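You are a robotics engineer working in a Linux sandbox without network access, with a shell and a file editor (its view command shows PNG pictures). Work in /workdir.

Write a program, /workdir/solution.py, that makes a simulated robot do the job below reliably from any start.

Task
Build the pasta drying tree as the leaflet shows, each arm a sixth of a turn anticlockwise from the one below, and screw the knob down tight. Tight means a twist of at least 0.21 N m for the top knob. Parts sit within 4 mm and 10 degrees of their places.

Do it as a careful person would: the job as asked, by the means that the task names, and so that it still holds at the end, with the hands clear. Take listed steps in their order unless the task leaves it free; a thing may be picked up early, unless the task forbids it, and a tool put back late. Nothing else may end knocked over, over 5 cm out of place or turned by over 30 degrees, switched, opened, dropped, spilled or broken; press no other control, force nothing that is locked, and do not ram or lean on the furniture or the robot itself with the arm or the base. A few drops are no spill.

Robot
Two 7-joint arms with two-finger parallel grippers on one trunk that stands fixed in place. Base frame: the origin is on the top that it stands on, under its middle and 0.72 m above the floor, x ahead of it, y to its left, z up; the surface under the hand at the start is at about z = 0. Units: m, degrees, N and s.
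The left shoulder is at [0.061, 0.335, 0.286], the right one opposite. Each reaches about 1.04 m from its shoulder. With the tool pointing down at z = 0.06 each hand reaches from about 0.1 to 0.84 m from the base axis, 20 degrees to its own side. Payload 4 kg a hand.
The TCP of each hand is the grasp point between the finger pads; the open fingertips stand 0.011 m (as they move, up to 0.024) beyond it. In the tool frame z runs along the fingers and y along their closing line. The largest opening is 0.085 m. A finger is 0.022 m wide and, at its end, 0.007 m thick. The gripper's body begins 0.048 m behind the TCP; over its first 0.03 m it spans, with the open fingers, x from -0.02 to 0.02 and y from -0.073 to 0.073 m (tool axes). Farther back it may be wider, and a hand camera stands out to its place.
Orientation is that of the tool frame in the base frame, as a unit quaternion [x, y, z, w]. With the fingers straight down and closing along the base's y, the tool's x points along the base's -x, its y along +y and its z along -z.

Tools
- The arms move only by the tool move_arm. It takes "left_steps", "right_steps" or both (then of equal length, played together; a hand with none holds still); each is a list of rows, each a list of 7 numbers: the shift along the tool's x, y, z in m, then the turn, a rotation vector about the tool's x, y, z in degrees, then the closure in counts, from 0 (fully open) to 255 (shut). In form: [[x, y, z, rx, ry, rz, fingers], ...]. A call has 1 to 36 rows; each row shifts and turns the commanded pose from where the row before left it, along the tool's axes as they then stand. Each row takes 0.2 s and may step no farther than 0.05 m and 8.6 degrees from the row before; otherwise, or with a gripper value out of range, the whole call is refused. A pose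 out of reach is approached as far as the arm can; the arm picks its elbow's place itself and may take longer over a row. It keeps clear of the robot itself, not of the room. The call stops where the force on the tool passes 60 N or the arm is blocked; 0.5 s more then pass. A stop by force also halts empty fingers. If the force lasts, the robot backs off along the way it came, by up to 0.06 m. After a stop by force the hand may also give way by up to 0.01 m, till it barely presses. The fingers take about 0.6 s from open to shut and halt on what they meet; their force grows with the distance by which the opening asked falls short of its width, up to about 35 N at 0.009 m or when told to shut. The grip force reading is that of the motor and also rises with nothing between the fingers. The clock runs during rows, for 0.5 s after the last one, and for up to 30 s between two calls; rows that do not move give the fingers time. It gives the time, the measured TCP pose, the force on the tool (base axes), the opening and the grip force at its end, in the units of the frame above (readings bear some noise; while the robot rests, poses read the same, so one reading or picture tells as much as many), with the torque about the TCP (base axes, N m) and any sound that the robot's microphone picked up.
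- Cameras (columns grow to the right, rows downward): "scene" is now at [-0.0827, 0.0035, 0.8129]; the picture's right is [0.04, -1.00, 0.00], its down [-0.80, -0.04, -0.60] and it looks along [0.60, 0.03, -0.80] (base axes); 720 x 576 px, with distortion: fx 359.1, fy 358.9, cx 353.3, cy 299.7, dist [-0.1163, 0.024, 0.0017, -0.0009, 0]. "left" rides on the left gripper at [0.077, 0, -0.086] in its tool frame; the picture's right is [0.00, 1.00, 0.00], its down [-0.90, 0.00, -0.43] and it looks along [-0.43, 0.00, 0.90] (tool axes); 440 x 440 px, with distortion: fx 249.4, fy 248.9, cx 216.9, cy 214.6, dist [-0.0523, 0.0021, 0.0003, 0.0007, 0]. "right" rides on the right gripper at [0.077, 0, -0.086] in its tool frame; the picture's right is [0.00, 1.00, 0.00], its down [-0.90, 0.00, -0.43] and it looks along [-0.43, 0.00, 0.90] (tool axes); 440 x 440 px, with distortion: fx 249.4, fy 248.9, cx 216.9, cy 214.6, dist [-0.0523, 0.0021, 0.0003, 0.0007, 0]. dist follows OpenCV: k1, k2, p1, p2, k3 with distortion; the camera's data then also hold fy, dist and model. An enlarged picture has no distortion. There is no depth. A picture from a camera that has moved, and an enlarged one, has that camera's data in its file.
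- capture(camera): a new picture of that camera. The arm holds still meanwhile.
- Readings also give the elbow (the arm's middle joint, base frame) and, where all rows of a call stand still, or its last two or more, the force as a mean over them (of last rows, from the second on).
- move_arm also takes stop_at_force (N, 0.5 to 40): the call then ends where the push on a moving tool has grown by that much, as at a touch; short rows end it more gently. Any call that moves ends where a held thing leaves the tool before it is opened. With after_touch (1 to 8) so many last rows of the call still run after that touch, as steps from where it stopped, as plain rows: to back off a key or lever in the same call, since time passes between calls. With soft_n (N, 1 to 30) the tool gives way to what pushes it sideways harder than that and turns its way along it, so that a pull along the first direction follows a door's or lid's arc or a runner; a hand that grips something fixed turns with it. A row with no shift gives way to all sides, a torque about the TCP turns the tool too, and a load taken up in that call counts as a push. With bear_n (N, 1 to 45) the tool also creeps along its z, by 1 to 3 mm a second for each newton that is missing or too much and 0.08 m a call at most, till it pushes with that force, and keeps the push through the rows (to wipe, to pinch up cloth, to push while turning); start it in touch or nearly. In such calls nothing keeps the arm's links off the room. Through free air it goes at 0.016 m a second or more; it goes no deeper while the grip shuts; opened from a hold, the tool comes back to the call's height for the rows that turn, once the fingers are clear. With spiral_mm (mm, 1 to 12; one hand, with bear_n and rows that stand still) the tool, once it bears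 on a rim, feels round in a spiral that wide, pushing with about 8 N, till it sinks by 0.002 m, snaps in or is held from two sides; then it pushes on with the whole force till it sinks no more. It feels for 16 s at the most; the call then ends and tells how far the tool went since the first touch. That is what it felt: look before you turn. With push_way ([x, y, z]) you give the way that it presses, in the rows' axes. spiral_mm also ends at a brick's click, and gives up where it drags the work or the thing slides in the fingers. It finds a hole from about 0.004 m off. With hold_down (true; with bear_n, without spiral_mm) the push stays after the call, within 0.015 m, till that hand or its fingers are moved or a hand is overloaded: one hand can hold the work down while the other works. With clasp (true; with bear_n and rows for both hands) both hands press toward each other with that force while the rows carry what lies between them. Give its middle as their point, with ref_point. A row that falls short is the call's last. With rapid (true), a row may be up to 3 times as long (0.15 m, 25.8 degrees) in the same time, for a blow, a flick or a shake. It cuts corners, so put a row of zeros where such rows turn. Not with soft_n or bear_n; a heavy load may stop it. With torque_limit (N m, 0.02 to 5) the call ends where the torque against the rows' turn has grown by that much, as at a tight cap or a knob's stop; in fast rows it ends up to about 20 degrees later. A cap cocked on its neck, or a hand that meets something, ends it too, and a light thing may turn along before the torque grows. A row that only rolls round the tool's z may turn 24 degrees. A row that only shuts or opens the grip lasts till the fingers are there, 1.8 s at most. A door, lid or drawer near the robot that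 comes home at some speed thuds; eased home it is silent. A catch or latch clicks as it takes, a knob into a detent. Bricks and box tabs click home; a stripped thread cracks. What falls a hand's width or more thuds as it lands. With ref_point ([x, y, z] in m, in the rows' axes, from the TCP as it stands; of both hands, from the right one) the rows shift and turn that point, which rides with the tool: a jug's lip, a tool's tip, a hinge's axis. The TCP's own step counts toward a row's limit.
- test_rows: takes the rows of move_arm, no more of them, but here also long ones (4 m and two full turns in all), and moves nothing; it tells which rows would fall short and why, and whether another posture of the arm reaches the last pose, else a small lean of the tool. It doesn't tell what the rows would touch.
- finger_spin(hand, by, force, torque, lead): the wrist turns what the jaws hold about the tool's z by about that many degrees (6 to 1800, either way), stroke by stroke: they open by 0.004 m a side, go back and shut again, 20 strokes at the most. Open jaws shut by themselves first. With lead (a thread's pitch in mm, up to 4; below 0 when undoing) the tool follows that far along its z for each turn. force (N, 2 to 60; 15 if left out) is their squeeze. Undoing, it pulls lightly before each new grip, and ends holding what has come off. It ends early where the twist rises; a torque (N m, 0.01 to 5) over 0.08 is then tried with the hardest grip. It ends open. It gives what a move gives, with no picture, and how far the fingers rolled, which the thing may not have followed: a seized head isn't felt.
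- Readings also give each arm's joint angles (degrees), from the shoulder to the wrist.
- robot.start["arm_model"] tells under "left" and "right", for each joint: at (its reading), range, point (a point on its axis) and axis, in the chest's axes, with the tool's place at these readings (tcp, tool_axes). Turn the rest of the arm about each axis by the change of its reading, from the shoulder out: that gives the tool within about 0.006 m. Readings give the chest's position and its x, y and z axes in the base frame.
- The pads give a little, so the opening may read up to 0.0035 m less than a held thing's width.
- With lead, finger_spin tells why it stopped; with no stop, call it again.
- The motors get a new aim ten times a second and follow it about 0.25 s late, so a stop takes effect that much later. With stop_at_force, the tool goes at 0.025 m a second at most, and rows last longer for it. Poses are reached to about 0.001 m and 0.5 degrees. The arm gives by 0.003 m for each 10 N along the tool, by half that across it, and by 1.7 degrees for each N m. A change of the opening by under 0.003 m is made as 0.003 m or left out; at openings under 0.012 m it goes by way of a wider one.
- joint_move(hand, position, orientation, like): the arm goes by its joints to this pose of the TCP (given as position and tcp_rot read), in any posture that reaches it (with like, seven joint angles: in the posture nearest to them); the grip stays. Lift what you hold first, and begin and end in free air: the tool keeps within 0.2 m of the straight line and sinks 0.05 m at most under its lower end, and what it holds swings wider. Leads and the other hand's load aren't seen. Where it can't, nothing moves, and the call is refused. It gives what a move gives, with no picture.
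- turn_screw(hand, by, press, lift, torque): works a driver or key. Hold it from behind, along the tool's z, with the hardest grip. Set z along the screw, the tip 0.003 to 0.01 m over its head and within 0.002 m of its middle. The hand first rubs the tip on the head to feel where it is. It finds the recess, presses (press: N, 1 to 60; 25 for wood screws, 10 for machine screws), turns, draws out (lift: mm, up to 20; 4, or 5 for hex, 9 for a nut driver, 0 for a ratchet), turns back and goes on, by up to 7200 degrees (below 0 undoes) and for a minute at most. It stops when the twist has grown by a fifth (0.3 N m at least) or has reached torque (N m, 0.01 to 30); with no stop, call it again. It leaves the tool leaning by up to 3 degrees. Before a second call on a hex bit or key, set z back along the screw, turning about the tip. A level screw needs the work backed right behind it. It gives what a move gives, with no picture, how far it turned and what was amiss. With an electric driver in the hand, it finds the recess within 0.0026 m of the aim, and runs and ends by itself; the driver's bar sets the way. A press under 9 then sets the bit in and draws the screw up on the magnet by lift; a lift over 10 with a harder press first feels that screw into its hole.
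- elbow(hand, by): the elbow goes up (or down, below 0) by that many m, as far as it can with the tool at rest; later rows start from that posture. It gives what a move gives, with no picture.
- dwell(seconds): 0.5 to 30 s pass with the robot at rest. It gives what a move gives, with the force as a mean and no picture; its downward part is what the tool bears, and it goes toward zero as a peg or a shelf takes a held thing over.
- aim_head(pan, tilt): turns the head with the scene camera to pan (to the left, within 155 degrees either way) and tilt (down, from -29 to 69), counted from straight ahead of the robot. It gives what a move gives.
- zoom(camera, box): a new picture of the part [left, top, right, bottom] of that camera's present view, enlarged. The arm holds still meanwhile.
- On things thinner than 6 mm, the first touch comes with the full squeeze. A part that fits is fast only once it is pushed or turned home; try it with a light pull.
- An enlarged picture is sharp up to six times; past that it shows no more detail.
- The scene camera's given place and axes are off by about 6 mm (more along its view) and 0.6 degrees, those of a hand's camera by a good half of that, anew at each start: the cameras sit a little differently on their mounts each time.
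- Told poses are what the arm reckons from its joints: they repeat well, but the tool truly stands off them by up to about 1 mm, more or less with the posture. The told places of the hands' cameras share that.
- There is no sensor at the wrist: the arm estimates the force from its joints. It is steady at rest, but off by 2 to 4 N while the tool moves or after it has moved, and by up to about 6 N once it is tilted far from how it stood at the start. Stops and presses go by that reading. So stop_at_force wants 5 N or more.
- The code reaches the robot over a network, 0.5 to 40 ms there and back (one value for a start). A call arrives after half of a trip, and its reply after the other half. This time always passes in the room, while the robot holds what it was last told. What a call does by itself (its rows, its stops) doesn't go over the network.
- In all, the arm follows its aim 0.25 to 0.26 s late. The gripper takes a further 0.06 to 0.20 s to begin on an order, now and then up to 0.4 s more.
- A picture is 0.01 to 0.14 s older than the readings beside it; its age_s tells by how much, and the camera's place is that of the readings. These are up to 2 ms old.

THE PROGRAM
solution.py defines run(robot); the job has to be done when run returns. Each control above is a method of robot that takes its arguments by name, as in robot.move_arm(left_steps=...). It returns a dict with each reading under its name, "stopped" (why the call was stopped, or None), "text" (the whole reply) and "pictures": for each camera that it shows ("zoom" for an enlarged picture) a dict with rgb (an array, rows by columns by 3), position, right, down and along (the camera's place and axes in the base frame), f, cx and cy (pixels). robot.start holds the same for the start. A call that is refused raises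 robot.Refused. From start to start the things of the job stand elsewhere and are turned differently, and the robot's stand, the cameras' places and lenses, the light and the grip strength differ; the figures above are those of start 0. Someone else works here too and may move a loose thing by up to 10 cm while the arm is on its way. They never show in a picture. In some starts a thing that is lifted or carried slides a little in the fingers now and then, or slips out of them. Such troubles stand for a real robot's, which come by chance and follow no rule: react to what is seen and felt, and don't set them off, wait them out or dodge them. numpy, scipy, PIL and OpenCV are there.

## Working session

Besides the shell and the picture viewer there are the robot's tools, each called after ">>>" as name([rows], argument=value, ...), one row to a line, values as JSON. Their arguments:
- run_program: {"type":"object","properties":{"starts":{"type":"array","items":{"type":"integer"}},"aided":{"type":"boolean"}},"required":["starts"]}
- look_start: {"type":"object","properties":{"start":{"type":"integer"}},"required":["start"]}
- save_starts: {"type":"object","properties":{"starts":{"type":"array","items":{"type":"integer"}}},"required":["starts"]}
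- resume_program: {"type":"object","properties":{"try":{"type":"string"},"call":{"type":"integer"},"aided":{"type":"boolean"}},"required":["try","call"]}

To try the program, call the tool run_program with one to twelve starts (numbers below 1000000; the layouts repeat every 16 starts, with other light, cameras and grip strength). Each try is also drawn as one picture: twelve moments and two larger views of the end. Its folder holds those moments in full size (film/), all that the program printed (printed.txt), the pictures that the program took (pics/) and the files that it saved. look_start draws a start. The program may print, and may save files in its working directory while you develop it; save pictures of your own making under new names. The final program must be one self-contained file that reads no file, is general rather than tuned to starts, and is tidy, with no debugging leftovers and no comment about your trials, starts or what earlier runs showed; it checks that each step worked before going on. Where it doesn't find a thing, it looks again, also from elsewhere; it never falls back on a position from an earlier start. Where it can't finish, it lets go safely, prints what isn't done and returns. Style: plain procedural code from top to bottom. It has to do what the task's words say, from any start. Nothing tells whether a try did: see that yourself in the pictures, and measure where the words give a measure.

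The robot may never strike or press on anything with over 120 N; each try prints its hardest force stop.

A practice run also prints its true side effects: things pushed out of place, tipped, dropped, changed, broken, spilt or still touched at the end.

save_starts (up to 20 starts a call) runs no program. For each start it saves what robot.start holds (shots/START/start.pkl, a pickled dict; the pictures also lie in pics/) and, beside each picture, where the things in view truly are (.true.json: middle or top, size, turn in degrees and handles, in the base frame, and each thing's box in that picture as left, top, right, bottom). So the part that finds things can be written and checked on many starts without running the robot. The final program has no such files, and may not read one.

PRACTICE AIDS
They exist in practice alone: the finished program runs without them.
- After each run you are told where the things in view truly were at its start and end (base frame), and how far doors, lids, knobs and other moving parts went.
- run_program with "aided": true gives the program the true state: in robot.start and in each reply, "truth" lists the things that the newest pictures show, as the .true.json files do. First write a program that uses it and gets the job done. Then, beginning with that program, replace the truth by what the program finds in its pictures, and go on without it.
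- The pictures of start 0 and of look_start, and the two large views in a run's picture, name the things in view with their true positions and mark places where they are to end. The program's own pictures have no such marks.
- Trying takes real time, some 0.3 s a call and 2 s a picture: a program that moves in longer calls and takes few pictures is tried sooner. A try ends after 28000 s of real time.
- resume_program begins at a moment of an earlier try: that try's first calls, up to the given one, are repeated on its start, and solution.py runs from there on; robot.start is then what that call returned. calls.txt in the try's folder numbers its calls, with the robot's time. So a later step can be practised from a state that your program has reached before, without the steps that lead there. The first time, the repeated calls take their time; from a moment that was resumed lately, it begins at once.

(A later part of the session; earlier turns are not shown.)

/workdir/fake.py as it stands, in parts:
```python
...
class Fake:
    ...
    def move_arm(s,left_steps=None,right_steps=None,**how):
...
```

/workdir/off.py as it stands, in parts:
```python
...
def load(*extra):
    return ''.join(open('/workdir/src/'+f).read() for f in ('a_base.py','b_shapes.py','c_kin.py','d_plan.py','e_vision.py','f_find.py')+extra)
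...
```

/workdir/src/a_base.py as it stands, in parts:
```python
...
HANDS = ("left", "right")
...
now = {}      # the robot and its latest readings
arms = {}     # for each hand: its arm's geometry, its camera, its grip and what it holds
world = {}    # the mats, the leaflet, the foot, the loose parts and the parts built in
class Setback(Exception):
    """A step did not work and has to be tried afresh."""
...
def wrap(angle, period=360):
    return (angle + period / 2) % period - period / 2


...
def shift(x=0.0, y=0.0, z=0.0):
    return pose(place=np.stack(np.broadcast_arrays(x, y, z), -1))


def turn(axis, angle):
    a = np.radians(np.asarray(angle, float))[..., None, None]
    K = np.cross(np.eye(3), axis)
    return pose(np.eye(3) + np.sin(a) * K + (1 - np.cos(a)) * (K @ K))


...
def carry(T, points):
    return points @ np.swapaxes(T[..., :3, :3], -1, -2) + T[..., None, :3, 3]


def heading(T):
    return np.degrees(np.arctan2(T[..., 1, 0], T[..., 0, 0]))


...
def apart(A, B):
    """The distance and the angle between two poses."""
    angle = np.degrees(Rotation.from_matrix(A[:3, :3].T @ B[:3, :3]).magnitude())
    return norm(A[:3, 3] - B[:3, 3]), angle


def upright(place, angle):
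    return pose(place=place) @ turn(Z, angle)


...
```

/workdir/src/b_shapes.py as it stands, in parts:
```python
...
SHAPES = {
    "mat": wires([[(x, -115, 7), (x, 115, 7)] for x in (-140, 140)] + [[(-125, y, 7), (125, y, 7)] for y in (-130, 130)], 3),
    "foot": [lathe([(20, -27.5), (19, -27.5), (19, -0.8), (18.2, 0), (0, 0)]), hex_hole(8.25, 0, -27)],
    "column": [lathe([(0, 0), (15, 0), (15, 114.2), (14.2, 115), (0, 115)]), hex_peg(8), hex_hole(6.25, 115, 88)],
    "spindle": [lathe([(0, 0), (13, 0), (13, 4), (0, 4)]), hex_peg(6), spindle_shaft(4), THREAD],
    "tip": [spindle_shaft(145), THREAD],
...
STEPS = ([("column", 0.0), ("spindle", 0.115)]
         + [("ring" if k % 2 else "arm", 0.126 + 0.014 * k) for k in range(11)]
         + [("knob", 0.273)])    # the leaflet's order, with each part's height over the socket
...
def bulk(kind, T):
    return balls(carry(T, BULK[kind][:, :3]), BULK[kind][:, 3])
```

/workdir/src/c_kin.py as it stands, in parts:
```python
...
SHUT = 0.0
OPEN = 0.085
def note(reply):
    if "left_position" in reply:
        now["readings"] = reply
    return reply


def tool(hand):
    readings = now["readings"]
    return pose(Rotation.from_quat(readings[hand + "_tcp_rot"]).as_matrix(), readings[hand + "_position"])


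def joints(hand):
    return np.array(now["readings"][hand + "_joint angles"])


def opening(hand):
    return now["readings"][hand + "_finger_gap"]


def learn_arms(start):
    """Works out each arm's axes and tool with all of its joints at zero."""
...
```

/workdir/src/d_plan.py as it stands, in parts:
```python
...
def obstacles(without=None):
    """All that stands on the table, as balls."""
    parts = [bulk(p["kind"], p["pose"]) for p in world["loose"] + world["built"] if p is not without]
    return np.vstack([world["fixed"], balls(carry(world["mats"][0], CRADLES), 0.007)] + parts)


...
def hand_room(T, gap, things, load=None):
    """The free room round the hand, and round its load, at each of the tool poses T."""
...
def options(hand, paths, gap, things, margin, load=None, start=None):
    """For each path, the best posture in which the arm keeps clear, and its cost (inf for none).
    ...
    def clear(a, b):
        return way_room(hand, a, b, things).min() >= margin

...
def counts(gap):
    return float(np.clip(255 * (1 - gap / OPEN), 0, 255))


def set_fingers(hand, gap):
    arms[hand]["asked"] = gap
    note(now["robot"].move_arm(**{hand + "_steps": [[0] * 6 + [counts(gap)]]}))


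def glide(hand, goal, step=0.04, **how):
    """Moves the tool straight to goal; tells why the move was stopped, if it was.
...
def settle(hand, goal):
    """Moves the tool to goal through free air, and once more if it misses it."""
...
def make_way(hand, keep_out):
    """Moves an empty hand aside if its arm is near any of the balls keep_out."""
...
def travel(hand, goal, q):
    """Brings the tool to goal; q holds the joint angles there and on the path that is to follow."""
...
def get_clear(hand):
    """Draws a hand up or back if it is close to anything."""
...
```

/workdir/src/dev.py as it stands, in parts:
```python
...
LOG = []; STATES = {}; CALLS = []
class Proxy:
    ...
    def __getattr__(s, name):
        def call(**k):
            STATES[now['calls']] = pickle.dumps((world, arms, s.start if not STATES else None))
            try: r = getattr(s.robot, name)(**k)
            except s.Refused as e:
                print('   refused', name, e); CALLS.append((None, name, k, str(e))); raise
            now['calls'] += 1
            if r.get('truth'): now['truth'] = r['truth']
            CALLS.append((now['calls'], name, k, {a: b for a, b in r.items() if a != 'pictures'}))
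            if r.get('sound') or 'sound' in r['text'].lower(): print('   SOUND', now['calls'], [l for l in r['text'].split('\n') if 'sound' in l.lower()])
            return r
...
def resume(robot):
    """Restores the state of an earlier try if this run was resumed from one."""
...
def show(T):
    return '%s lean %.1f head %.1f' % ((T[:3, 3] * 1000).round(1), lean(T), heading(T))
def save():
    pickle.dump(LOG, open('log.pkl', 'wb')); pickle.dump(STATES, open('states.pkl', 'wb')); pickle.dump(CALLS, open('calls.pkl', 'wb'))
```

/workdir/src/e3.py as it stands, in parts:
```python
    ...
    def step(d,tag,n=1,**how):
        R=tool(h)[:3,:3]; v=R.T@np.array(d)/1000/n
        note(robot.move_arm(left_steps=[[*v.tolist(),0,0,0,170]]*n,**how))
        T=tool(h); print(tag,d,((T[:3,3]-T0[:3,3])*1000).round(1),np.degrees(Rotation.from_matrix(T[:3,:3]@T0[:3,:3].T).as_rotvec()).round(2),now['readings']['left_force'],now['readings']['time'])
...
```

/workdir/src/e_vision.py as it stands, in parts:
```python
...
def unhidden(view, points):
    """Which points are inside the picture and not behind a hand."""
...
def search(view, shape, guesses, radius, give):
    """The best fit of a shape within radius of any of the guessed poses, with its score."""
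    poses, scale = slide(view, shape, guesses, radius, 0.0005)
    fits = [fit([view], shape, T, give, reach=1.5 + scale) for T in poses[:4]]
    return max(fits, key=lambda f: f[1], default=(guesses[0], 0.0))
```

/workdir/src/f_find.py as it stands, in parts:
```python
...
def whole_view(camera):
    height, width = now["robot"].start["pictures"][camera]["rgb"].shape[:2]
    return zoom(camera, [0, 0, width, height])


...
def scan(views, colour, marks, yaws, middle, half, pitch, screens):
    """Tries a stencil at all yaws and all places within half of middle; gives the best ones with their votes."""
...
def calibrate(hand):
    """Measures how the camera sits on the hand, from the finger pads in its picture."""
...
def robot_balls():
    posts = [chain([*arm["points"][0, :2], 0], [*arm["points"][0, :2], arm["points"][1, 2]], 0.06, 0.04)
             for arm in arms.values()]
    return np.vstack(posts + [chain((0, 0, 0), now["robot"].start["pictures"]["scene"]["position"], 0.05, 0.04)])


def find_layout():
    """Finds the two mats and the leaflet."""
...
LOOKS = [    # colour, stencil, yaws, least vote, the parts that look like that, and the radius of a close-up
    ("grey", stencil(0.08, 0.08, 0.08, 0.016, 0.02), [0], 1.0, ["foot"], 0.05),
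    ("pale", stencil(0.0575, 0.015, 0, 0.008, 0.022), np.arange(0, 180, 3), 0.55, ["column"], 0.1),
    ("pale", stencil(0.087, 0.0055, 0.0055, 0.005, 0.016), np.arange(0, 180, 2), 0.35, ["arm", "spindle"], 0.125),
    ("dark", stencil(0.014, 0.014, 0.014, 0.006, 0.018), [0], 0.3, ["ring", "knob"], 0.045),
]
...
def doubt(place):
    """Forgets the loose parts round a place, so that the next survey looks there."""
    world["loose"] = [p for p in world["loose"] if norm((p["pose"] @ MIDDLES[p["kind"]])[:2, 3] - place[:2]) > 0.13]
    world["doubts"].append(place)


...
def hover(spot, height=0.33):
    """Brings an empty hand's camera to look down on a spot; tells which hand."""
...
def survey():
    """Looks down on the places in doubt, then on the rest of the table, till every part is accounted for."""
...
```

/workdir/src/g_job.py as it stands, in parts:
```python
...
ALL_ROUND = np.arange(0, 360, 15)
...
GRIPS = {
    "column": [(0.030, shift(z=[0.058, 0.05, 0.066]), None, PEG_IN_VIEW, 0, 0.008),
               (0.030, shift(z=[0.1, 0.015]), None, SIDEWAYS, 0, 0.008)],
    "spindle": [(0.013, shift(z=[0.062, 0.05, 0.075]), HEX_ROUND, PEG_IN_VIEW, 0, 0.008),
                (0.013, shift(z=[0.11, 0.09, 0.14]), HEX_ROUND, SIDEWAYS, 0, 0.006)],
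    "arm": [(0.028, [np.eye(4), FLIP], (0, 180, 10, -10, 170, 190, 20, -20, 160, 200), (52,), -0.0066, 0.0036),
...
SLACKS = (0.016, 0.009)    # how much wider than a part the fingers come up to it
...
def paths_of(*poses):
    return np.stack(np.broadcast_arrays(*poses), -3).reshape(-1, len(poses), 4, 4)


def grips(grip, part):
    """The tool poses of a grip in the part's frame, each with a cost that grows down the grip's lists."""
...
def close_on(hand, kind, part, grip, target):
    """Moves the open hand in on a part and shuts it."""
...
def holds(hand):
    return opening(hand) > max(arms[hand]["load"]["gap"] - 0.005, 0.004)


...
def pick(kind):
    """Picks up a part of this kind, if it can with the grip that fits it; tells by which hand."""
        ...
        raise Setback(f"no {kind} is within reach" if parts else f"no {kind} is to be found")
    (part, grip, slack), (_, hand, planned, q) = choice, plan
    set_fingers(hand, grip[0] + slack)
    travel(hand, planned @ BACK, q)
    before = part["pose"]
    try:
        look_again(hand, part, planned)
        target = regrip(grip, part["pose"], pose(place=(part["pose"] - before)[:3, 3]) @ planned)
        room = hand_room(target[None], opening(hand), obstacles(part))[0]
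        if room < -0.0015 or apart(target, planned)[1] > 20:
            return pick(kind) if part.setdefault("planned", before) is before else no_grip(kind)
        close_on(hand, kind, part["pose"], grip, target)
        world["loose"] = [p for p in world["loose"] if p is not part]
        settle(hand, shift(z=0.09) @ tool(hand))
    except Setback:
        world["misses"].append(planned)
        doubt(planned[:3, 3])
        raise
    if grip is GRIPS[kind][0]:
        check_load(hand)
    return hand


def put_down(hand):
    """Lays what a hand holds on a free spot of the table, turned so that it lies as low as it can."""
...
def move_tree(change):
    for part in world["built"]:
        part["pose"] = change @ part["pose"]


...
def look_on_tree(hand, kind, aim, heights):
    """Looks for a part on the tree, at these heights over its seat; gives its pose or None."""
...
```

```bash
cd /workdir && python3 - <<'E'
def sub(f,a,b,n=1):
    s=open(f).read(); assert a in s,(f,a); open(f,'w').write(s.replace(a,b,n))
sub('src/g_job.py','''        room = hand_room(target[None], opening(hand), obstacles(part))[0]
        if room < -0.0015 or apart(target, planned)[1] > 20:
            return pick(kind) if part.setdefault("planned", before) is before else no_grip(kind)
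        close_on(hand, kind, part["pose"], grip, target)
        world["loose"] = [p for p in world["loose"] if p is not part]
        settle(hand, shift(z=0.09) @ tool(hand))
    except Setback:
        world["misses"].append(planned)
        doubt(planned[:3, 3])
        raise
''','''        if hand_room(target[None], opening(hand), obstacles(part))[0] > -0.0015 and apart(target, planned)[1] < 20:
            close_on(hand, kind, part["pose"], grip, target)
            world["loose"] = [p for p in world["loose"] if p is not part]
            settle(hand, shift(z=0.09) @ tool(hand))
    except Setback:
        world["misses"].append(planned)
        doubt(planned[:3, 3])
        raise
    if not arms[hand]["load"]:
        raise Setback(f"the {kind} lies otherwise than it seemed")
''')
sub('src/f_find.py','''        except Setback:
            continue
''','''        except Setback:
            for hand in HANDS:
                get_clear(hand)
            continue
''')
E
cat > src/h_top.py <<'E'
# ---------------------------------------------------------------- the knob

def spin_knob(hand, by, torque):
    """Turns the knob with the fingers, clockwise by that many degrees; tells whether the torque was reached."""
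    reply = note(now["robot"].finger_spin(hand=hand, by=by, force=15, torque=torque, lead=1 if by > 0 else -1))
    arms[hand].update(aim=None, asked=opening(hand), load=None)
    return "rose to the torque" in (reply["stopped"] or "")


def see_knob(hand):
    """The knob's pose on the spindle; raises Setback if it is not there."""
    seat = world["built"][-1]["pose"]
    found = look_on_tree(hand, "knob", seat, np.array([0, 0.003, 0.006]))
    if found is None:
        world["built"].pop()
        doubt(seat[:3, 3])
        raise Setback("the knob is not on the spindle")
    return found


def grip_knob():
    """Takes hold of the knob on the spindle from above; tells with which hand."""
    knob, grip = world["built"][-1], GRIPS["knob"][0]
    tools = knob["pose"] @ grips(grip, knob["pose"])[0][:len(ALL_ROUND)]
    paths = paths_of(tools @ shift(z=-0.035), tools)
    plans = {hand: options(hand, paths, OPEN, obstacles(knob), 0.001, start=joints(hand)) for hand in HANDS}
    hand = min(HANDS, key=lambda h: plans[h][1].min())
    q, cost = plans[hand]
    if not np.isfinite(cost.min()):
        raise Setback("no hand reaches the knob")
    set_fingers(hand, OPEN)
    travel(hand, paths[cost.argmin(), 0], q[cost.argmin()])
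    found = upright(see_knob(hand)[:3, 3], heading(knob["pose"]))
    set_fingers(hand, grip[0] + SLACKS[0])
    close_on(hand, "knob", found, grip, found @ inv(knob["pose"]) @ tools[cost.argmin()])
    return hand


def leave_knob(hand):
    arms[hand]["load"] = None
    set_fingers(hand, OPEN)
    glide(hand, tool(hand) @ shift(z=-0.035), step=0.02)


def screw_knob():
    """Screws the knob down till the twist is well over what is asked, and sees that it is down."""
    cocked = False
    for _ in range(3):
        hand = next((h for h in HANDS if arms[h]["load"]), None) or grip_knob()
        if cocked:
            spin_knob(hand, -540, 0.4)
        tight = any(spin_knob(hand, 1080, 0.25) for _ in range(4))
        if tight:
            spin_knob(hand, 90, 0.31)
        leave_knob(hand)
        cocked = tight and see_knob(hand)[2, 3] - world["built"][-1]["pose"][2, 3] > 0.003
        if tight and not cocked:
            world["tight"] = True
            return
    raise Setback("the knob does not screw down tight")


def arm_offsets():
    """How far each drying arm that shows from above is turned from its place."""
    view = whole_view(hover(world["built"][-1]["pose"][:3, 3], 0.13))
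    offsets = []
    for part in world["built"][3:-1:2]:
        guesses = part["pose"] @ turn(Z, np.arange(-15, 16, 1.5))
        T, score = search(view, SHAPES["arm"][2:], guesses, 0.002, (0.001, 0.002, 0.5, 10))
        if score > 0.5 and unhidden(view, carry(T, np.outer([0.06, 0.11, 0.16], X))).all():
            offsets.append(wrap(heading(T) - heading(part["pose"])))
    return offsets


def true_up():
    """Tightening takes up the play of the hexagons; this turns the tree back to the middle of it."""
    for _ in range(3):
        offsets = arm_offsets()
        off = (max(offsets) + min(offsets)) / 2 if len(offsets) > 1 else 0
        if not 2.5 < abs(off) < 15:
            return
        hand = grip_knob()
        rows = [[0, 0, 0, 0, 0, float(off) / 8, counts(SHUT)]] * 8
        note(now["robot"].move_arm(**{hand + "_steps": rows}, torque_limit=0.1))
        arms[hand]["aim"] = None
        leave_knob(hand)


# ---------------------------------------------------------------- the job

def get_bearings():
    """Calibrates the hands' cameras and finds the layout, from other places if need be."""
    for tries_left in range(3, -1, -1):
        try:
            for hand in HANDS:
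                calibrate(hand)
            return find_layout()
        except Setback:
            if not tries_left:
                raise
            for hand, outward in zip(HANDS, (0.07, -0.07)):
                glide(hand, shift(y=outward, z=0.03) @ tool(hand) @ turn(Z, 25))


def find_tree():
    """Finds out whether the foot still stands where it did."""
    place = world["built"][0]["pose"][:3, 3]
    if len(world["built"]) == 1:
        world["built"].clear()
        return doubt(place)
    view = whole_view(hover(place * [1, 1, 0], 0.45))
    colour, marks, yaws, least = LOOKS[0][:4]
    for vote, mark in scan([view], colour, marks, yaws, place, 0.15, 0.0025, robot_balls())[:1]:
        if vote > least and norm(mark[:2, 3] - place[:2]) > 0.008:
            move_tree(shift(*(mark[:2, 3] - place[:2])))


def take_stock():
    """Finds out what the hands still hold, and where all the other parts are."""
    for hand in HANDS:
        if arms[hand]["load"]:
            set_fingers(hand, SHUT)
            arms[hand]["load"]["gap"] = opening(hand)
            if not holds(hand):
                arms[hand]["load"] = None
                doubt(tool(hand)[:3, 3])
        get_clear(hand)
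    if world.pop("tree in doubt", False):
        find_tree()
    survey()
    if not world["built"]:
        raise Setback("the foot is not to be found")


def empty_hands():
    for hand in HANDS:
        if arms[hand]["load"] and holds(hand):
            put_down(hand)


def persist(step):
    """Tries a step till it works, taking stock after each setback."""
    for setbacks in range(9):
        try:
            if setbacks or not world["built"]:
                take_stock()
            if setbacks in (4, 7):
                empty_hands()
                survey()
            return step()
        except Setback as setback:
            print(f"Setback: {setback}.")
            last = setback
    raise last


def clear_away():
    """Lays down what the hands hold and takes them away from the tree."""
    for hand in HANDS:
        try:
            get_clear(hand)
            if arms[hand]["load"]:
                put_down(hand)
            if world["built"]:
                tree = np.vstack([bulk(part["kind"], part["pose"]) for part in world["built"]])
                make_way(hand, tree + [0, 0, 0, 0.04])
        except Setback as setback:
            print(f"The {hand} hand stays where it is: {setback}.")


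def run(robot):
    now["robot"] = robot
    note(robot.start)
    learn_arms(robot.start)
    world.update(loose=[], built=[], misses=[], doubts=[], tight=False)
    try:
        get_bearings()
        while not world["tight"]:
            persist(add_next_part if len(world["built"]) <= len(STEPS) else screw_knob)
        persist(true_up)
        print("The tree is built and its knob is tight.")
    except Setback as setback:
        left = [kind for kind, _ in STEPS[max(len(world["built"]) - 1, 0):]]
        print(f"Not done, because {setback}. Still to fit: {', '.join(left) or 'nothing'}. "
              f"The knob is {'' if world['tight'] else 'not '}tight.")
    if "fixed" in world:
        clear_away()
E
cat > src/dev2.py <<'E'

# ======== development wrappers
import traceback
def trace(*a): TRACE.write(' '.join(str(x) for x in (f"[{now.get('calls')} {now['readings']['time']:.0f}]",)+a)+'\n'); TRACE.flush()
TRACE=open('trace.txt','w')
def wrapfn(name,after):
    f=globals()[name]
    def g(*a,**k):
        try: r=f(*a,**k)
        except Setback as e:
            if not getattr(e,'told',0): trace('!!',name,e); e.told=1
            raise
        t=after(r,*a,**k)
        if t: trace(name,t)
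        return r
    globals()[name]=g
def _ident(r,view,c,radius):
    LOG[view['id']]['fits'].append(dict(kind=r[1],T=r[2],score=r[0])); LOG[view['id']].update(cands=c,radius=radius,mats=list(world['mats']),built=copy.deepcopy(world['built']),wood=world['wood'])
    return '#%d %.2f %s %s'%(view['id'],r[0],r[1],show(r[2]) if r[1] else '')
wrapfn('identify',_ident)
wrapfn('hover',lambda r,spot,*a:'%s %s'%(r,spot.round(2)))
wrapfn('close_on',lambda r,h,k,p,g,t:'%s %s grip %d gap %.4f toolz %s F %s'%(h,k,[x is g for x in GRIPS[k]].index(True),opening(h),t[:3,2].round(2),now['readings'][h+'_force']))
wrapfn('check_load',lambda r,h,v=None:'#%d %s %.2f %s'%(len(LOG)-1,h,r,show(inv(arms[h]['load']['held']))))
wrapfn('sight_seat',lambda r,h,k,g:'#%d %s tip %.2f moved %s aim %.1f'%(len(LOG)-1,k,LOG[-1]['fits'][0]['score'],show(inv(g)@r[0]),heading(r[1])-heading(r[0])))
wrapfn('lower',lambda r,h,a:'%s rest %.1f gap %.4f F %s %s'%(h,r*1000,opening(h),now['readings'][h+'_force'],(now['readings']['stopped'] or '')[:60]))
wrapfn('look_on_tree',lambda r,h,k,a,hs:'#%d %s %.2f %s'%(len(LOG)-1,k,max(f['score'] for f in LOG[-1]['fits']),None if r is None else show(inv(a)@r)))
wrapfn('spin_knob',lambda r,h,by,tq:'%s %s %s'%(by,tq,[l for l in now['readings']['text'].split('\n') if l.startswith(('fingers','stopped','strokes'))]))
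wrapfn('arm_offsets',lambda r:'#%d %s'%(len(LOG)-1,np.round(r,1)))
wrapfn('add_next_part',lambda r:'=== %d %s cpu %d'%(len(world['built'])-1,world['built'][-1]['kind'],time.process_time()))
for n in ('put_down','find_tree','hand_over','survey'): wrapfn(n,lambda r,*a:'done')
for n in ('pick','travel','fit_part','screw_knob','settle'): wrapfn(n,lambda r,*a:None)
_run=run
def run(robot):
    try:
        if resume(robot):
            try:
                world.update(tight=world.get('tight',False)); take_stock()
                while not world['tight']: persist(add_next_part if len(world['built'])<=len(STEPS) else screw_knob)
                persist(true_up)
            except Setback as e: print('Not done',e)
            clear_away()
        else: _run(Proxy(robot))
    except Exception: print(traceback.format_exc()[-900:])
    finally: save()
E
sed -i "s/            if r.get('sound') or .*/            if r.get('sound'): trace('SOUND', r.get('sound'))\n            if r.get('stopped') and 'as much as was asked' not in r['stopped']: trace('STOP', name, r['stopped'][:150])/; s/print('   refused', name, e)/trace('refused', name, str(e)[:100])/" src/dev.py
cat > build.sh <<'E'
#!/bin/bash
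cd /workdir; cat src/a_base.py src/b_shapes.py src/c_kin.py src/d_plan.py src/e_vision.py src/f_find.py src/g_job.py src/h_top.py "$@" > solution.py
E
./build.sh; python3 -m pyflakes solution.py 2>&1 | head; python3 -c "import solution"; wc -l solution.py; python3 - <<'E'
import pickle
C=pickle.load(open('/workdir/runs/017_start17/calls.pkl','rb'))
print({k for c in C if isinstance(c[3],dict) for k in c[3]})
E
```

```text
python3.13: No module named pyflakes
1764 solution.py
{'2.63 times; it has an f, cx and cy of its own', '2.08 times; it has an f, cx and cy of its own', '2.58 times; it has an f, cx and cy of its own', '2.42 times; it has an f, cx and cy of its own', '2.03 times; it has an f, cx and cy of its own', '5.88 times; it has an f, cx and cy of its own', '2.46 times; it has an f, cx and cy of its own', '5.51 times; it has an f, cx and cy of its own', '2.16 times; it has an f, cx and cy of its own', 'right_tcp_rot', '4.71 times; it has an f, cx and cy of its own', 'text', 'left_torque', '5.91 times; it has an f, cx and cy of its own', '3.82 times; it has an f, cx and cy of its own', '5.81 times; it has an f, cx and cy of its own', '4.29 times; it has an f, cx and cy of its own', '5.84 times; it has an f, cx and cy of its own', '5.42 times; it has an f, cx and cy of its own', '5.32 times; it has an f, cx and cy of its own', '4.63 times; it has an f, cx and cy of its own', '3.19 times; it has an f, cx and cy of its own', 'right_torque', '2.02 times; it has an f, cx and cy of its own', '2.65 times; it has an f, cx and cy of its own', '5.20 times; it has an f, cx and cy of its own', '5.70 times; it has an f, cx and cy of its own', '0.91 times; it has an f, cx and cy of its own', '5.57 times; it has an f, cx and cy of its own', '5.60 times; it has an f, cx and cy of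 its own', 'chest axes', '5.23 times; it has an f, cx and cy of its own', '2.82 times; it has an f, cx and cy of its own', '2.34 times; it has an f, cx and cy of its own', '3.27 times; it has an f, cx and cy of its own', '5.48 times; it has an f, cx and cy of its own', '5.34 times; it has an f, cx and cy of its own', '5.79 times; it has an f, cx and cy of its own', '2.88 times; it has an f, cx and cy of its own', 'right_mean force', '3.85 times; it has an f, cx and cy of its own', '5.29 times; it has an f, cx and cy of its own', '2.95 times; it has an f, cx and cy of its own', '2.73 times; it has an f, cx and cy of its own', '3.33 times; it has an f, cx and cy of its own', '2.18 times; it has an f, cx and cy of its own', '5.80 times; it has an f, cx and cy of its own', '5.93 times; it has an f, cx and cy of its own', '3.29 times; it has an f, cx and cy of its own', '2.01 times; it has an f, cx and cy of its own', '5.09 times; it has an f, cx and cy of its own', '2.96 times; it has an f, cx and cy of its own', 'right_finger_gap', '5.72 times; it has an f, cx and cy of its own', '5.12 times; it has an f, cx and cy of its own', '5.96 times; it has an f, cx and cy of its own', '2.86 times; it has an f, cx and cy of its own', 'truth', '2.12 times; it has an f, cx and cy of its own', '5.46 times; it has an f, cx and cy of its own', '5.08 times; it has an f, cx and cy of its own', '2.28 times; it has an f, cx and cy of its own', '2.81 times; it has an f, cx and cy of its own', 'left_finger_gap', '5.94 times; it has an f, cx and cy of its own', '5.39 times; it has an f, cx and cy of its own', '5.30 times; it has an f, cx and cy of its own', '2.31 times; it has an f, cx and cy of its own', 'left_joint angles', '5.18 times; it has an f, cx and cy of its own', 'right_force', '5.54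 times; it has an f, cx and cy of its own', '5.45 times; it has an f, cx and cy of its own', '2.67 times; it has an f, cx and cy of its own', '2.51 times; it has an f, cx and cy of its own', '5.89 times; it has an f, cx and cy of its own', '5.47 times; it has an f, cx and cy of its own', '5.64 times; it has an f, cx and cy of its own', '5.78 times; it has an f, cx and cy of its own', '6.00 times; it has an f, cx and cy of its own', '4.78 times; it has an f, cx and cy of its own', '5.41 times; it has an f, cx and cy of its own', 'left_force', '5.98 times; it has an f, cx and cy of its own', '3.09 times; it has an f, cx and cy of its own', '3.43 times; it has an f, cx and cy of its own', '2.60 times; it has an f, cx and cy of its own', '5.99 times; it has an f, cx and cy of its own', '3.53 times; it has an f, cx and cy of its own', '2.80 times; it has an f, cx and cy of its own', '3.65 times; it has an f, cx and cy of its own', '0.86 times; it has an f, cx and cy of its own', '5.11 times; it has an f, cx and cy of its own', '1.03 times; it has an f, cx and cy of its own', '5.83 times; it has an f, cx and cy of its own', '5.43 times; it has an f, cx and cy of its own', 'right_position', '5.36 times; it has an f, cx and cy of its own', '2.78 times; it has an f, cx and cy of its own', '5.58 times; it has an f, cx and cy of its own', '3.14 times; it has an f, cx and cy of its own', '3.16 times; it has an f, cx and cy of its own', '5.33 times; it has an f, cx and cy of its own', '5.66 times; it has an f, cx and cy of its own', '5.97 times; it has an f, cx and cy of its own', '5.85 times; it has an f, cx and cy of its own', 'right_joint angles', '5.38 times; it has an f, cx and cy of its own', 'left_position', 'left_mean force', '2.54 times; it has an f, cx and cy of its own', '2.68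 times; it has an f, cx and cy of its own', 'right_grip_force', "left joints allow a turn about the tool's z of", '5.74 times; it has an f, cx and cy of its own', '2.64 times; it has an f, cx and cy of its own', '5.59 times; it has an f, cx and cy of its own', '5.65 times; it has an f, cx and cy of its own', '2.45 times; it has an f, cx and cy of its own', '4.94 times; it has an f, cx and cy of its own', '4.95 times; it has an f, cx and cy of its own', '3.10 times; it has an f, cx and cy of its own', '5.25 times; it has an f, cx and cy of its own', '5.37 times; it has an f, cx and cy of its own', '3.90 times; it has an f, cx and cy of its own', '3.57 times; it has an f, cx and cy of its own', 'right_elbow', 'stopped', 'left_tcp_rot', '2.53 times; it has an f, cx and cy of its own', '3.22 times; it has an f, cx and cy of its own', '2.92 times; it has an f, cx and cy of its own', '5.53 times; it has an f, cx and cy of its own', '5.87 times; it has an f, cx and cy of its own', '5.62 times; it has an f, cx and cy of its own', '2.47 times; it has an f, cx and cy of its own', '3.77 times; it has an f, cx and cy of its own', '4.89 times; it has an f, cx and cy of its own', '5.82 times; it has an f, cx and cy of its own', 'time', '2.84 times; it has an f, cx and cy of its own', '2.72 times; it has an f, cx and cy of its own', 'left_grip_force', '5.00 times; it has an f, cx and cy of its own', '5.86 times; it has an f, cx and cy of its own', '4.66 times; it has an f, cx and cy of its own', '3.74 times; it has an f, cx and cy of its own', '5.40 times; it has an f, cx and cy of its own', "right joints allow a turn about the tool's z of", '5.76 times; it has an f, cx and cy of its own', 'head pan, tilt', '5.73 times; it has an f, cx and cy of its own', '3.36 times; it has an f, cx and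 cy of its own', '3.15 times; it has an f, cx and cy of its own', '3.30 times; it has an f, cx and cy of its own', '2.50 times; it has an f, cx and cy of its own', '2.52 times; it has an f, cx and cy of its own', '5.68 times; it has an f, cx and cy of its own', '4.81 times; it has an f, cx and cy of its own', '5.50 times; it has an f, cx and cy of its own', 'chest position', '5.35 times; it has an f, cx and cy of its own', 'left_elbow', '4.59 times; it has an f, cx and cy of its own', '2.75 times; it has an f, cx and cy of its own', '4.93 times; it has an f, cx and cy of its own', '1.94 times; it has an f, cx and cy of its own', '3.62 times; it has an f, cx and cy of its own', '5.49 times; it has an f, cx and cy of its own', '5.26 times; it has an f, cx and cy of its own', '3.26 times; it has an f, cx and cy of its own', '2.30 times; it has an f, cx and cy of its own', '2.61 times; it has an f, cx and cy of its own', '5.90 times; it has an f, cx and cy of its own', '3.80 times; it has an f, cx and cy of its own'}
```

```bash
cd /workdir && cat build.sh && wc -l src/*.py solution.py && grep -o '^def [a-z_]*' solution.py | sort | uniq -d
```

```text
#!/bin/bash
cd /workdir; cat src/a_base.py src/b_shapes.py src/c_kin.py src/d_plan.py src/e_vision.py src/f_find.py src/g_job.py src/h_top.py "$@" > solution.py
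    90 src/a_base.py
   113 src/b_shapes.py
   141 src/c_kin.py
    60 src/d0.py
   278 src/d_plan.py
    50 src/dev.py
    44 src/dev2.py
    13 src/e1.py
    56 src/e2.py
    20 src/e3.py
    45 src/e4.py
    22 src/e5.py
     9 src/e6.py
    19 src/e7.py
    16 src/e8.py
   183 src/e_vision.py
   334 src/f_find.py
   438 src/g_job.py
   187 src/h_top.py
    53 src/k0.py
    78 src/v0.py
  1764 solution.py
  4013 total
```

```bash
cd /workdir && cat src/a_base.py src/b_shapes.py src/c_kin.py
```

```text
"""Builds the pasta drying tree: column, spindle, six arms with spacer rings between them, knob.

Poses are 4 x 4 matrices in the base frame. Lengths are in m and angles in degrees, but for the
outlines of parts and hands, which are in mm. A part's z is its axis, upward in the finished tree;
its x points to a corner of its hexagon, which on a drying arm is the way of the rod.
"""
import cv2
import numpy as np
from numpy.linalg import inv, norm
from scipy.optimize import least_squares
from scipy.spatial.distance import cdist
from scipy.spatial.transform import Rotation

X, Y, Z = np.eye(3)
HANDS = ("left", "right")
OTHER = {"left": "right", "right": "left"}

now = {}      # the robot and its latest readings
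arms = {}     # for each hand: its arm's geometry, its camera, its grip and what it holds
world = {}    # the mats, the leaflet, the foot, the loose parts and the parts built in


class Setback(Exception):
    """A step did not work and has to be tried afresh."""


# ---------------------------------------------------------------- geometry

def unit(v):
    return v / np.maximum(norm(v, axis=-1, keepdims=True), 1e-12)


def wrap(angle, period=360):
    return (angle + period / 2) % period - period / 2


def grid(*values):
    """All combinations of the values, as one flat array for each."""
    return [v.ravel() for v in np.meshgrid(*values, indexing="ij")]


def pose(rotation=np.eye(3), place=(0, 0, 0)):
    rotation, place = np.asarray(rotation, float), np.asarray(place, float)
    T = np.zeros(np.broadcast_shapes(rotation.shape[:-2], place.shape[:-1]) + (4, 4))
    T[..., :3, :3], T[..., :3, 3], T[..., 3, 3] = rotation, place, 1
    return T


def shift(x=0.0, y=0.0, z=0.0):
    return pose(place=np.stack(np.broadcast_arrays(x, y, z), -1))


def turn(axis, angle):
    a = np.radians(np.asarray(angle, float))[..., None, None]
    K = np.cross(np.eye(3), axis)
    return pose(np.eye(3) + np.sin(a) * K + (1 - np.cos(a)) * (K @ K))


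def nudge(x):
    """The pose for a shift x[:3] and a rotation vector x[3:] in radians."""
    return pose(Rotation.from_rotvec(x[3:]).as_matrix(), x[:3])


def carry(T, points):
    return points @ np.swapaxes(T[..., :3, :3], -1, -2) + T[..., None, :3, 3]


def heading(T):
    return np.degrees(np.arctan2(T[..., 1, 0], T[..., 0, 0]))


def lean(T):
    return np.degrees(np.arccos(np.clip(T[..., 2, 2], -1, 1)))


def apart(A, B):
    """The distance and the angle between two poses."""
    angle = np.degrees(Rotation.from_matrix(A[:3, :3].T @ B[:3, :3]).magnitude())
    return norm(A[:3, 3] - B[:3, 3]), angle


def upright(place, angle):
    return pose(place=place) @ turn(Z, angle)


def pointing(azimuth, tilt):
    """The tool tilted from straight down toward an azimuth; at a positive tilt its camera is on top."""
    return turn(Z, azimuth) @ turn(Y, -np.asarray(tilt, float)) @ turn(X, 180)


# ---------------------------------------------------------------- the shapes of the parts

def lathe(profile, sides=60, at=np.eye(4)):
    """A round or hexagonal surface from (radius, height) pairs; a profile that runs down is a hole.

    The first and the last stretch of the profile only give the faces that adjoin the surface.
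    Each sample of its edges has a point, a direction and the normals of the two faces there.
    """
    r, z = np.array(profile, float).T / 1000
    half = np.pi / sides
    a = np.arange(sides) * 2 * half
    to_corner = np.stack([np.cos(a), np.sin(a), 0 * a], 1) / (np.cos(half) if sides == 6 else 1)
    to_face = np.stack([np.cos(a + half), np.sin(a + half), 0 * a], 1)
    corner = r[:, None, None] * to_corner + z[:, None, None] * Z
    normal = unit(np.diff(z)[:, None, None] * to_face - np.diff(r)[:, None, None] * Z)
    lines = [(corner[i], np.roll(corner[i], -1, 0), normal[i - 1], normal[i]) for i in range(1, len(r) - 1)]
    lines += [(corner[i], corner[i + 1], np.roll(normal[i], 1, 0), normal[i])
              for i in range(1, len(r) - 2) if z[i] != z[i + 1]]
    samples = []
    for p, q, one, two in lines:
        length = norm(q[0] - p[0])
        count = max(1, round(length / (0.0012 if length < 0.03 else 0.0024)))
        samples += [np.stack([p + (k + 0.5) / count * (q - p), unit(q - p), one, two]) for k in range(count)]
    edges = np.concatenate(samples, 1) @ at[:3, :3].T
    edges[0] += at[:3, 3]
    hole = z[-1] < z[0]
    order = slice(-2, 0, -1) if hole else slice(1, -1)
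    return dict(edges=edges, r=r[order], z=z[order], sides=sides, back=inv(at), hole=hole)


def wires(lines, pitch):
    """A shape of straight edges that always show, from the ends of each."""
    samples = []
    for p, q in np.array(lines, float):
        points = np.linspace(p, q, int(norm(q - p) / pitch) + 2) / 1000
        samples.append(np.stack(np.broadcast_arrays(points, unit(q - p), Z, -Z)))
    return [dict(edges=np.concatenate(samples, 1), r=[0], z=[0], sides=0, back=np.eye(4), hole=False)]


def hex_hole(radius, top, bottom, through=False):
    return lathe([(radius + 1, top), (radius, top), (radius, bottom), (radius + 1 if through else 0, bottom)], 6)


def hex_peg(radius):
    return lathe([(0, -26), (radius - 1.3, -26), (radius, -23), (radius, 0), (radius + 1, 0)], 6)


def spindle_shaft(start):
    return lathe([(6, start - 1), (6, start), (6, 158.3), (2.8, 166), (0, 166)], 6)


THREAD = lathe([(0, 166), (2.85, 166), (2.85, 174), (2.1, 175), (0, 175)], 18)
KNOB_CAP = [(11 + 5 * np.cos(a), 33 + 5 * np.sin(a)) for a in np.radians(np.arange(0, 91, 18))]
SHAPES = {
    "mat": wires([[(x, -115, 7), (x, 115, 7)] for x in (-140, 140)] + [[(-125, y, 7), (125, y, 7)] for y in (-130, 130)], 3),
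    "foot": [lathe([(20, -27.5), (19, -27.5), (19, -0.8), (18.2, 0), (0, 0)]), hex_hole(8.25, 0, -27)],
    "column": [lathe([(0, 0), (15, 0), (15, 114.2), (14.2, 115), (0, 115)]), hex_peg(8), hex_hole(6.25, 115, 88)],
    "spindle": [lathe([(0, 0), (13, 0), (13, 4), (0, 4)]), hex_peg(6), spindle_shaft(4), THREAD],
    "tip": [spindle_shaft(145), THREAD],
    "arm": [lathe([(0, -7), (13.2, -7), (14, -6.2), (14, 6.2), (13.2, 7), (0, 7)]), hex_hole(6.35, 7, -7, True),
            lathe([(5, 12), (5, 13), (5, 147.5), (6.8, 149), (6.8, 157.5), (6.4, 158.9), (5.5, 159.7), (4.3, 160),
                   (0, 160)], 30, turn(Y, 90))],
    "ring": [lathe([(0, -7), (12.5, -7), (12.5, 7), (0, 7)]), lathe([(9, 7), (8.5, 7), (8.5, -7), (9, -7)], 48)],
    "knob": [lathe([(0, 0), (12.5, 0), (12.5, 24), (16, 24)] + KNOB_CAP + [(0, 38)]),
             lathe([(0, 20), (7.7, 20), (7.7, 0), (9, 0)], 48)],
}
WIDTH = {"column": 0.030, "spindle": 0.012, "arm": 0.028, "ring": 0.025, "knob": 0.032}
SOCKET_TOP = 0.053    # the height of the foot's socket, where the column's shoulder rests
STEPS = ([("column", 0.0), ("spindle", 0.115)]
         + [("ring" if k % 2 else "arm", 0.126 + 0.014 * k) for k in range(11)]
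         + [("knob", 0.273)])    # the leaflet's order, with each part's height over the socket


def inside(shape, points):
    solid = np.zeros(points.shape[:-1], bool)
    for s in shape:
        x, y, z = np.moveaxis(carry(s["back"], points), -1, 0)
        r = np.maximum(abs(y), abs(y) / 2 + 0.866 * abs(x)) if s["sides"] == 6 else np.hypot(x, y)
        skin = -1e-4 if s["hole"] else 1e-4
        within = (r < np.interp(z, s["z"], s["r"]) - skin) & (z > s["z"][0] + skin) & (z < s["z"][-1] - skin)
        solid = solid & ~within if s["hole"] else solid | within
    return solid


def balls(points, radius):
    points = np.reshape(points, (-1, 3))
    return np.column_stack([points, np.broadcast_to(radius, len(points))])


def chain(start, end, radius, pitch):
    count = int(norm(np.subtract(end, start)) / pitch) + 2
    return balls(np.linspace(start, end, count), radius)


def hoop(radius, height, thickness, count):
    a = np.arange(count) * 2 * np.pi / count
    return balls(np.stack([radius * np.cos(a), radius * np.sin(a), height + 0 * a], 1), thickness)


BULK = {    # each part as balls (x, y, z, radius), for keeping clear of it
    "foot": np.vstack([hoop(0.068, -0.041, 0.0135, 32), hoop(0.008, -0.01, 0.013, 6)]),
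    "column": np.vstack([chain(0.008 * Z, 0.107 * Z, 0.016, 0.012), chain(-0.02 * Z, 0 * Z, 0.009, 0.01)]),
    "spindle": np.vstack([chain(-0.021 * Z, 0.169 * Z, 0.0072, 0.007), hoop(0.009, 0.002, 0.0045, 8)]),
    "arm": np.vstack([hoop(0.007, 0, 0.008, 6), chain(0.018 * X, 0.154 * X, 0.0065, 0.009)]),
    "ring": hoop(0.006, 0, 0.0078, 8),
    "knob": np.vstack([chain(0.009 * Z, 0.02 * Z, 0.0135, 0.01), hoop(0.008, 0.031, 0.0088, 8)]),
}


def bulk(kind, T):
    return balls(carry(T, BULK[kind][:, :3]), BULK[kind][:, 3])


# ---------------------------------------------------------------- the robot's body

CAMERA = pose(np.array([[0, 1, 0], [-0.9026, 0, -0.4305], [-0.4305, 0, 0.9026]]).T, (0.077, 0, -0.086))
SHUT = 0.0
OPEN = 0.085


def note(reply):
    if "left_position" in reply:
        now["readings"] = reply
    return reply


def tool(hand):
    readings = now["readings"]
    return pose(Rotation.from_quat(readings[hand + "_tcp_rot"]).as_matrix(), readings[hand + "_position"])


def joints(hand):
    return np.array(now["readings"][hand + "_joint angles"])


def opening(hand):
    return now["readings"][hand + "_finger_gap"]


def learn_arms(start):
    """Works out each arm's axes and tool with all of its joints at zero."""
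    for hand in HANDS:
        model = start["arm_model"][hand]
        T = pose(np.array(start["chest axes"]).T, start["chest position"])
        points, axes = [], []
        for angle, point, axis in zip(model["at"], np.array(model["point"]), unit(np.array(model["axis"]))):
            points.append(T[:3, :3] @ point + T[:3, 3])
            axes.append(T[:3, :3] @ axis)
            T = T @ pose(place=point) @ turn(axis, -angle) @ pose(place=-point)
        arms[hand] = dict(points=np.array(points), axes=np.array(axes), limits=np.array(model["range"]),
                          tool=T @ pose(np.array(model["tool_axes"]).T, model["tcp"]),
                          mount=np.eye(4), aim=None, asked=OPEN, load=None)


def forward(hand, q):
    """The tool's pose and the places of shoulder, elbow and wrist for joint angles q."""
    arm, T, places = arms[hand], np.eye(4), []
    for i, (point, axis) in enumerate(zip(arm["points"], arm["axes"])):
        if i % 2:
            places.append(T[..., :3, :3] @ point + T[..., :3, 3])
        T = T @ (pose(place=point) @ turn(axis, q[..., i]) @ pose(place=-point))
    return T @ arm["tool"], np.stack(places, -2)


def euler_zyz(R, sign):
    return np.degrees([np.arctan2(sign * R[..., 1, 2], sign * R[..., 0, 2]),
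                       sign * np.arccos(np.clip(R[..., 2, 2], -1, 1)),
                       np.arctan2(sign * R[..., 2, 1], -sign * R[..., 2, 0])])


def inverse(hand, T, swivel, flip):
    """Joint angles for a tool pose, with the elbow swivelled from straight up and the wrist bent one way."""
    arm = arms[hand]
    heights = arm["points"][:, 2]
    upper, fore = heights[3] - heights[1], heights[5] - heights[3]
    shoulder = np.array([*arm["points"][0, :2], heights[1]])
    reach = T[..., :3, 3] - (arm["tool"][2, 3] - heights[5]) * T[..., :3, 2] - shoulder
    length, way = norm(reach, axis=-1, keepdims=True), unit(reach)
    side = unit(np.cross(Z, way))
    angle = np.radians(swivel)[..., None]
    out = np.cross(way, side) * np.cos(angle) + side * np.sin(angle)
    cosine = np.clip((upper ** 2 + length ** 2 - fore ** 2) / (2 * upper * length), -1, 1)
    along, hinge = cosine * way + np.sqrt(1 - cosine ** 2) * out, np.cross(out, way)
    R = np.stack([np.cross(hinge, along), hinge, along], -1)
    bend = np.degrees(np.arccos(np.clip((length[..., 0] ** 2 - upper ** 2 - fore ** 2) / (2 * upper * fore), -1, 1)))
    first = euler_zyz(R, np.where((along * way)[..., :2].sum(-1) < 0, -1, 1))
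    wrist = np.swapaxes(R @ turn(Y, bend)[..., :3, :3], -1, -2) @ T[..., :3, :3] @ arm["tool"][:3, :3].T
    q = np.stack(np.broadcast_arrays(*first, bend, *euler_zyz(wrist, flip)), -1)
    return q * np.round(arm["axes"][:, 1] + arm["axes"][:, 2])


def spare(hand, q):
    """How far the joint nearest to an end of its range is from it."""
    low, high = arms[hand]["limits"].T
    return np.minimum(q - low, high - q).min(-1)


def fingertip(gap):
    """How far the fingertips stand beyond the TCP at an opening."""
    return np.sqrt(0.05715 ** 2 - (gap / 2 - 0.0049) ** 2) - 0.032


def hand_boxes(gap):
    """The hand in its tool frame as rounded boxes: middles, half sizes and radii."""
    w, tip = 500 * gap, 1000 * fingertip(gap)
    finger = [(-11, 11, w, w + 7, tip - 38, tip, 0),
              (-8, 8, w + 7, w + 14, tip - 38, tip - 7, 0),
              (-14, 14, w, w + 30, tip - 60, tip - 40, 1),
              (-19, 19, w, 66, -60, tip - 58, 1)]
    body = [(-19, 19, -74, 74, -100, -50, 2),
            (0, 0, 0, 0, -260, -132, 42),
            (-55, -30, -18, 18, -124, -84, 3),
            (81, 81, -6, 6, -100, -100, 21),
            (30, 70, -10, 10, -125, -105, 3),
            (30, 80, -46, 46, -184, -152, 5)]
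    boxes = np.array(finger + [(a, b, -d, -c, e, f, r) for a, b, c, d, e, f, r in finger] + body) / 1000
    low, high = boxes[:, 0:6:2], boxes[:, 1:6:2]
    return (low + high) / 2, (high - low) / 2, boxes[:, 6]


def pad_edges(gap):
    """The edges of both finger pads that the hand's camera sees."""
    w, tip = 500 * gap + 0.1, 1000 * fingertip(gap)
    root = tip - 37.4
    lines = np.array([[(x, w + y, root + 1), (x, w + y, tip - 6)] for x, y in ((11, 1.57), (11, 6.64), (-11, 0))]
                     + [[(x, w + 2, z), (x, w + 6, z)] for x, z in ((11, root), (9.9, tip - 1.66))]
                     + [[(-x, w, z), (x, w, z)] for x, z in ((10, root), (5, tip + 0.1))])
    return wires(np.vstack([lines, lines * [1, -1, 1]]), 0.6)


def hand_balls(gap, pitch):
    """Balls over the hand's boxes, no farther apart than pitch."""
    found = []
    for middle, half, radius in zip(*hand_boxes(gap)):
        steps = [np.linspace(-h, h, int(np.ceil(2 * h / pitch)) + 1) for h in half]
        found.append(balls(middle + np.stack(grid(*steps), 1), radius))
    return np.vstack(found)


LINK_RADII = np.array([0.065] * 8 + [0.055] * 5 + [0.06])


def link_points(places):
    shoulder, elbow, wrist = np.moveaxis(places[..., None, :, :], -2, 0)
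    upper, fore = np.linspace(0, 1, 8)[:, None], np.linspace(0, 1, 7)[1:, None]
    return np.concatenate([shoulder + upper * (elbow - shoulder), elbow + fore * (wrist - elbow)], -2)


def arm_balls(hand, q, gap):
    T, places = forward(hand, q)
    body = hand_balls(gap, 0.025)
    return np.vstack([balls(link_points(places), LINK_RADII), balls(carry(T, body[:, :3]), body[:, 3] + 0.004)])
```

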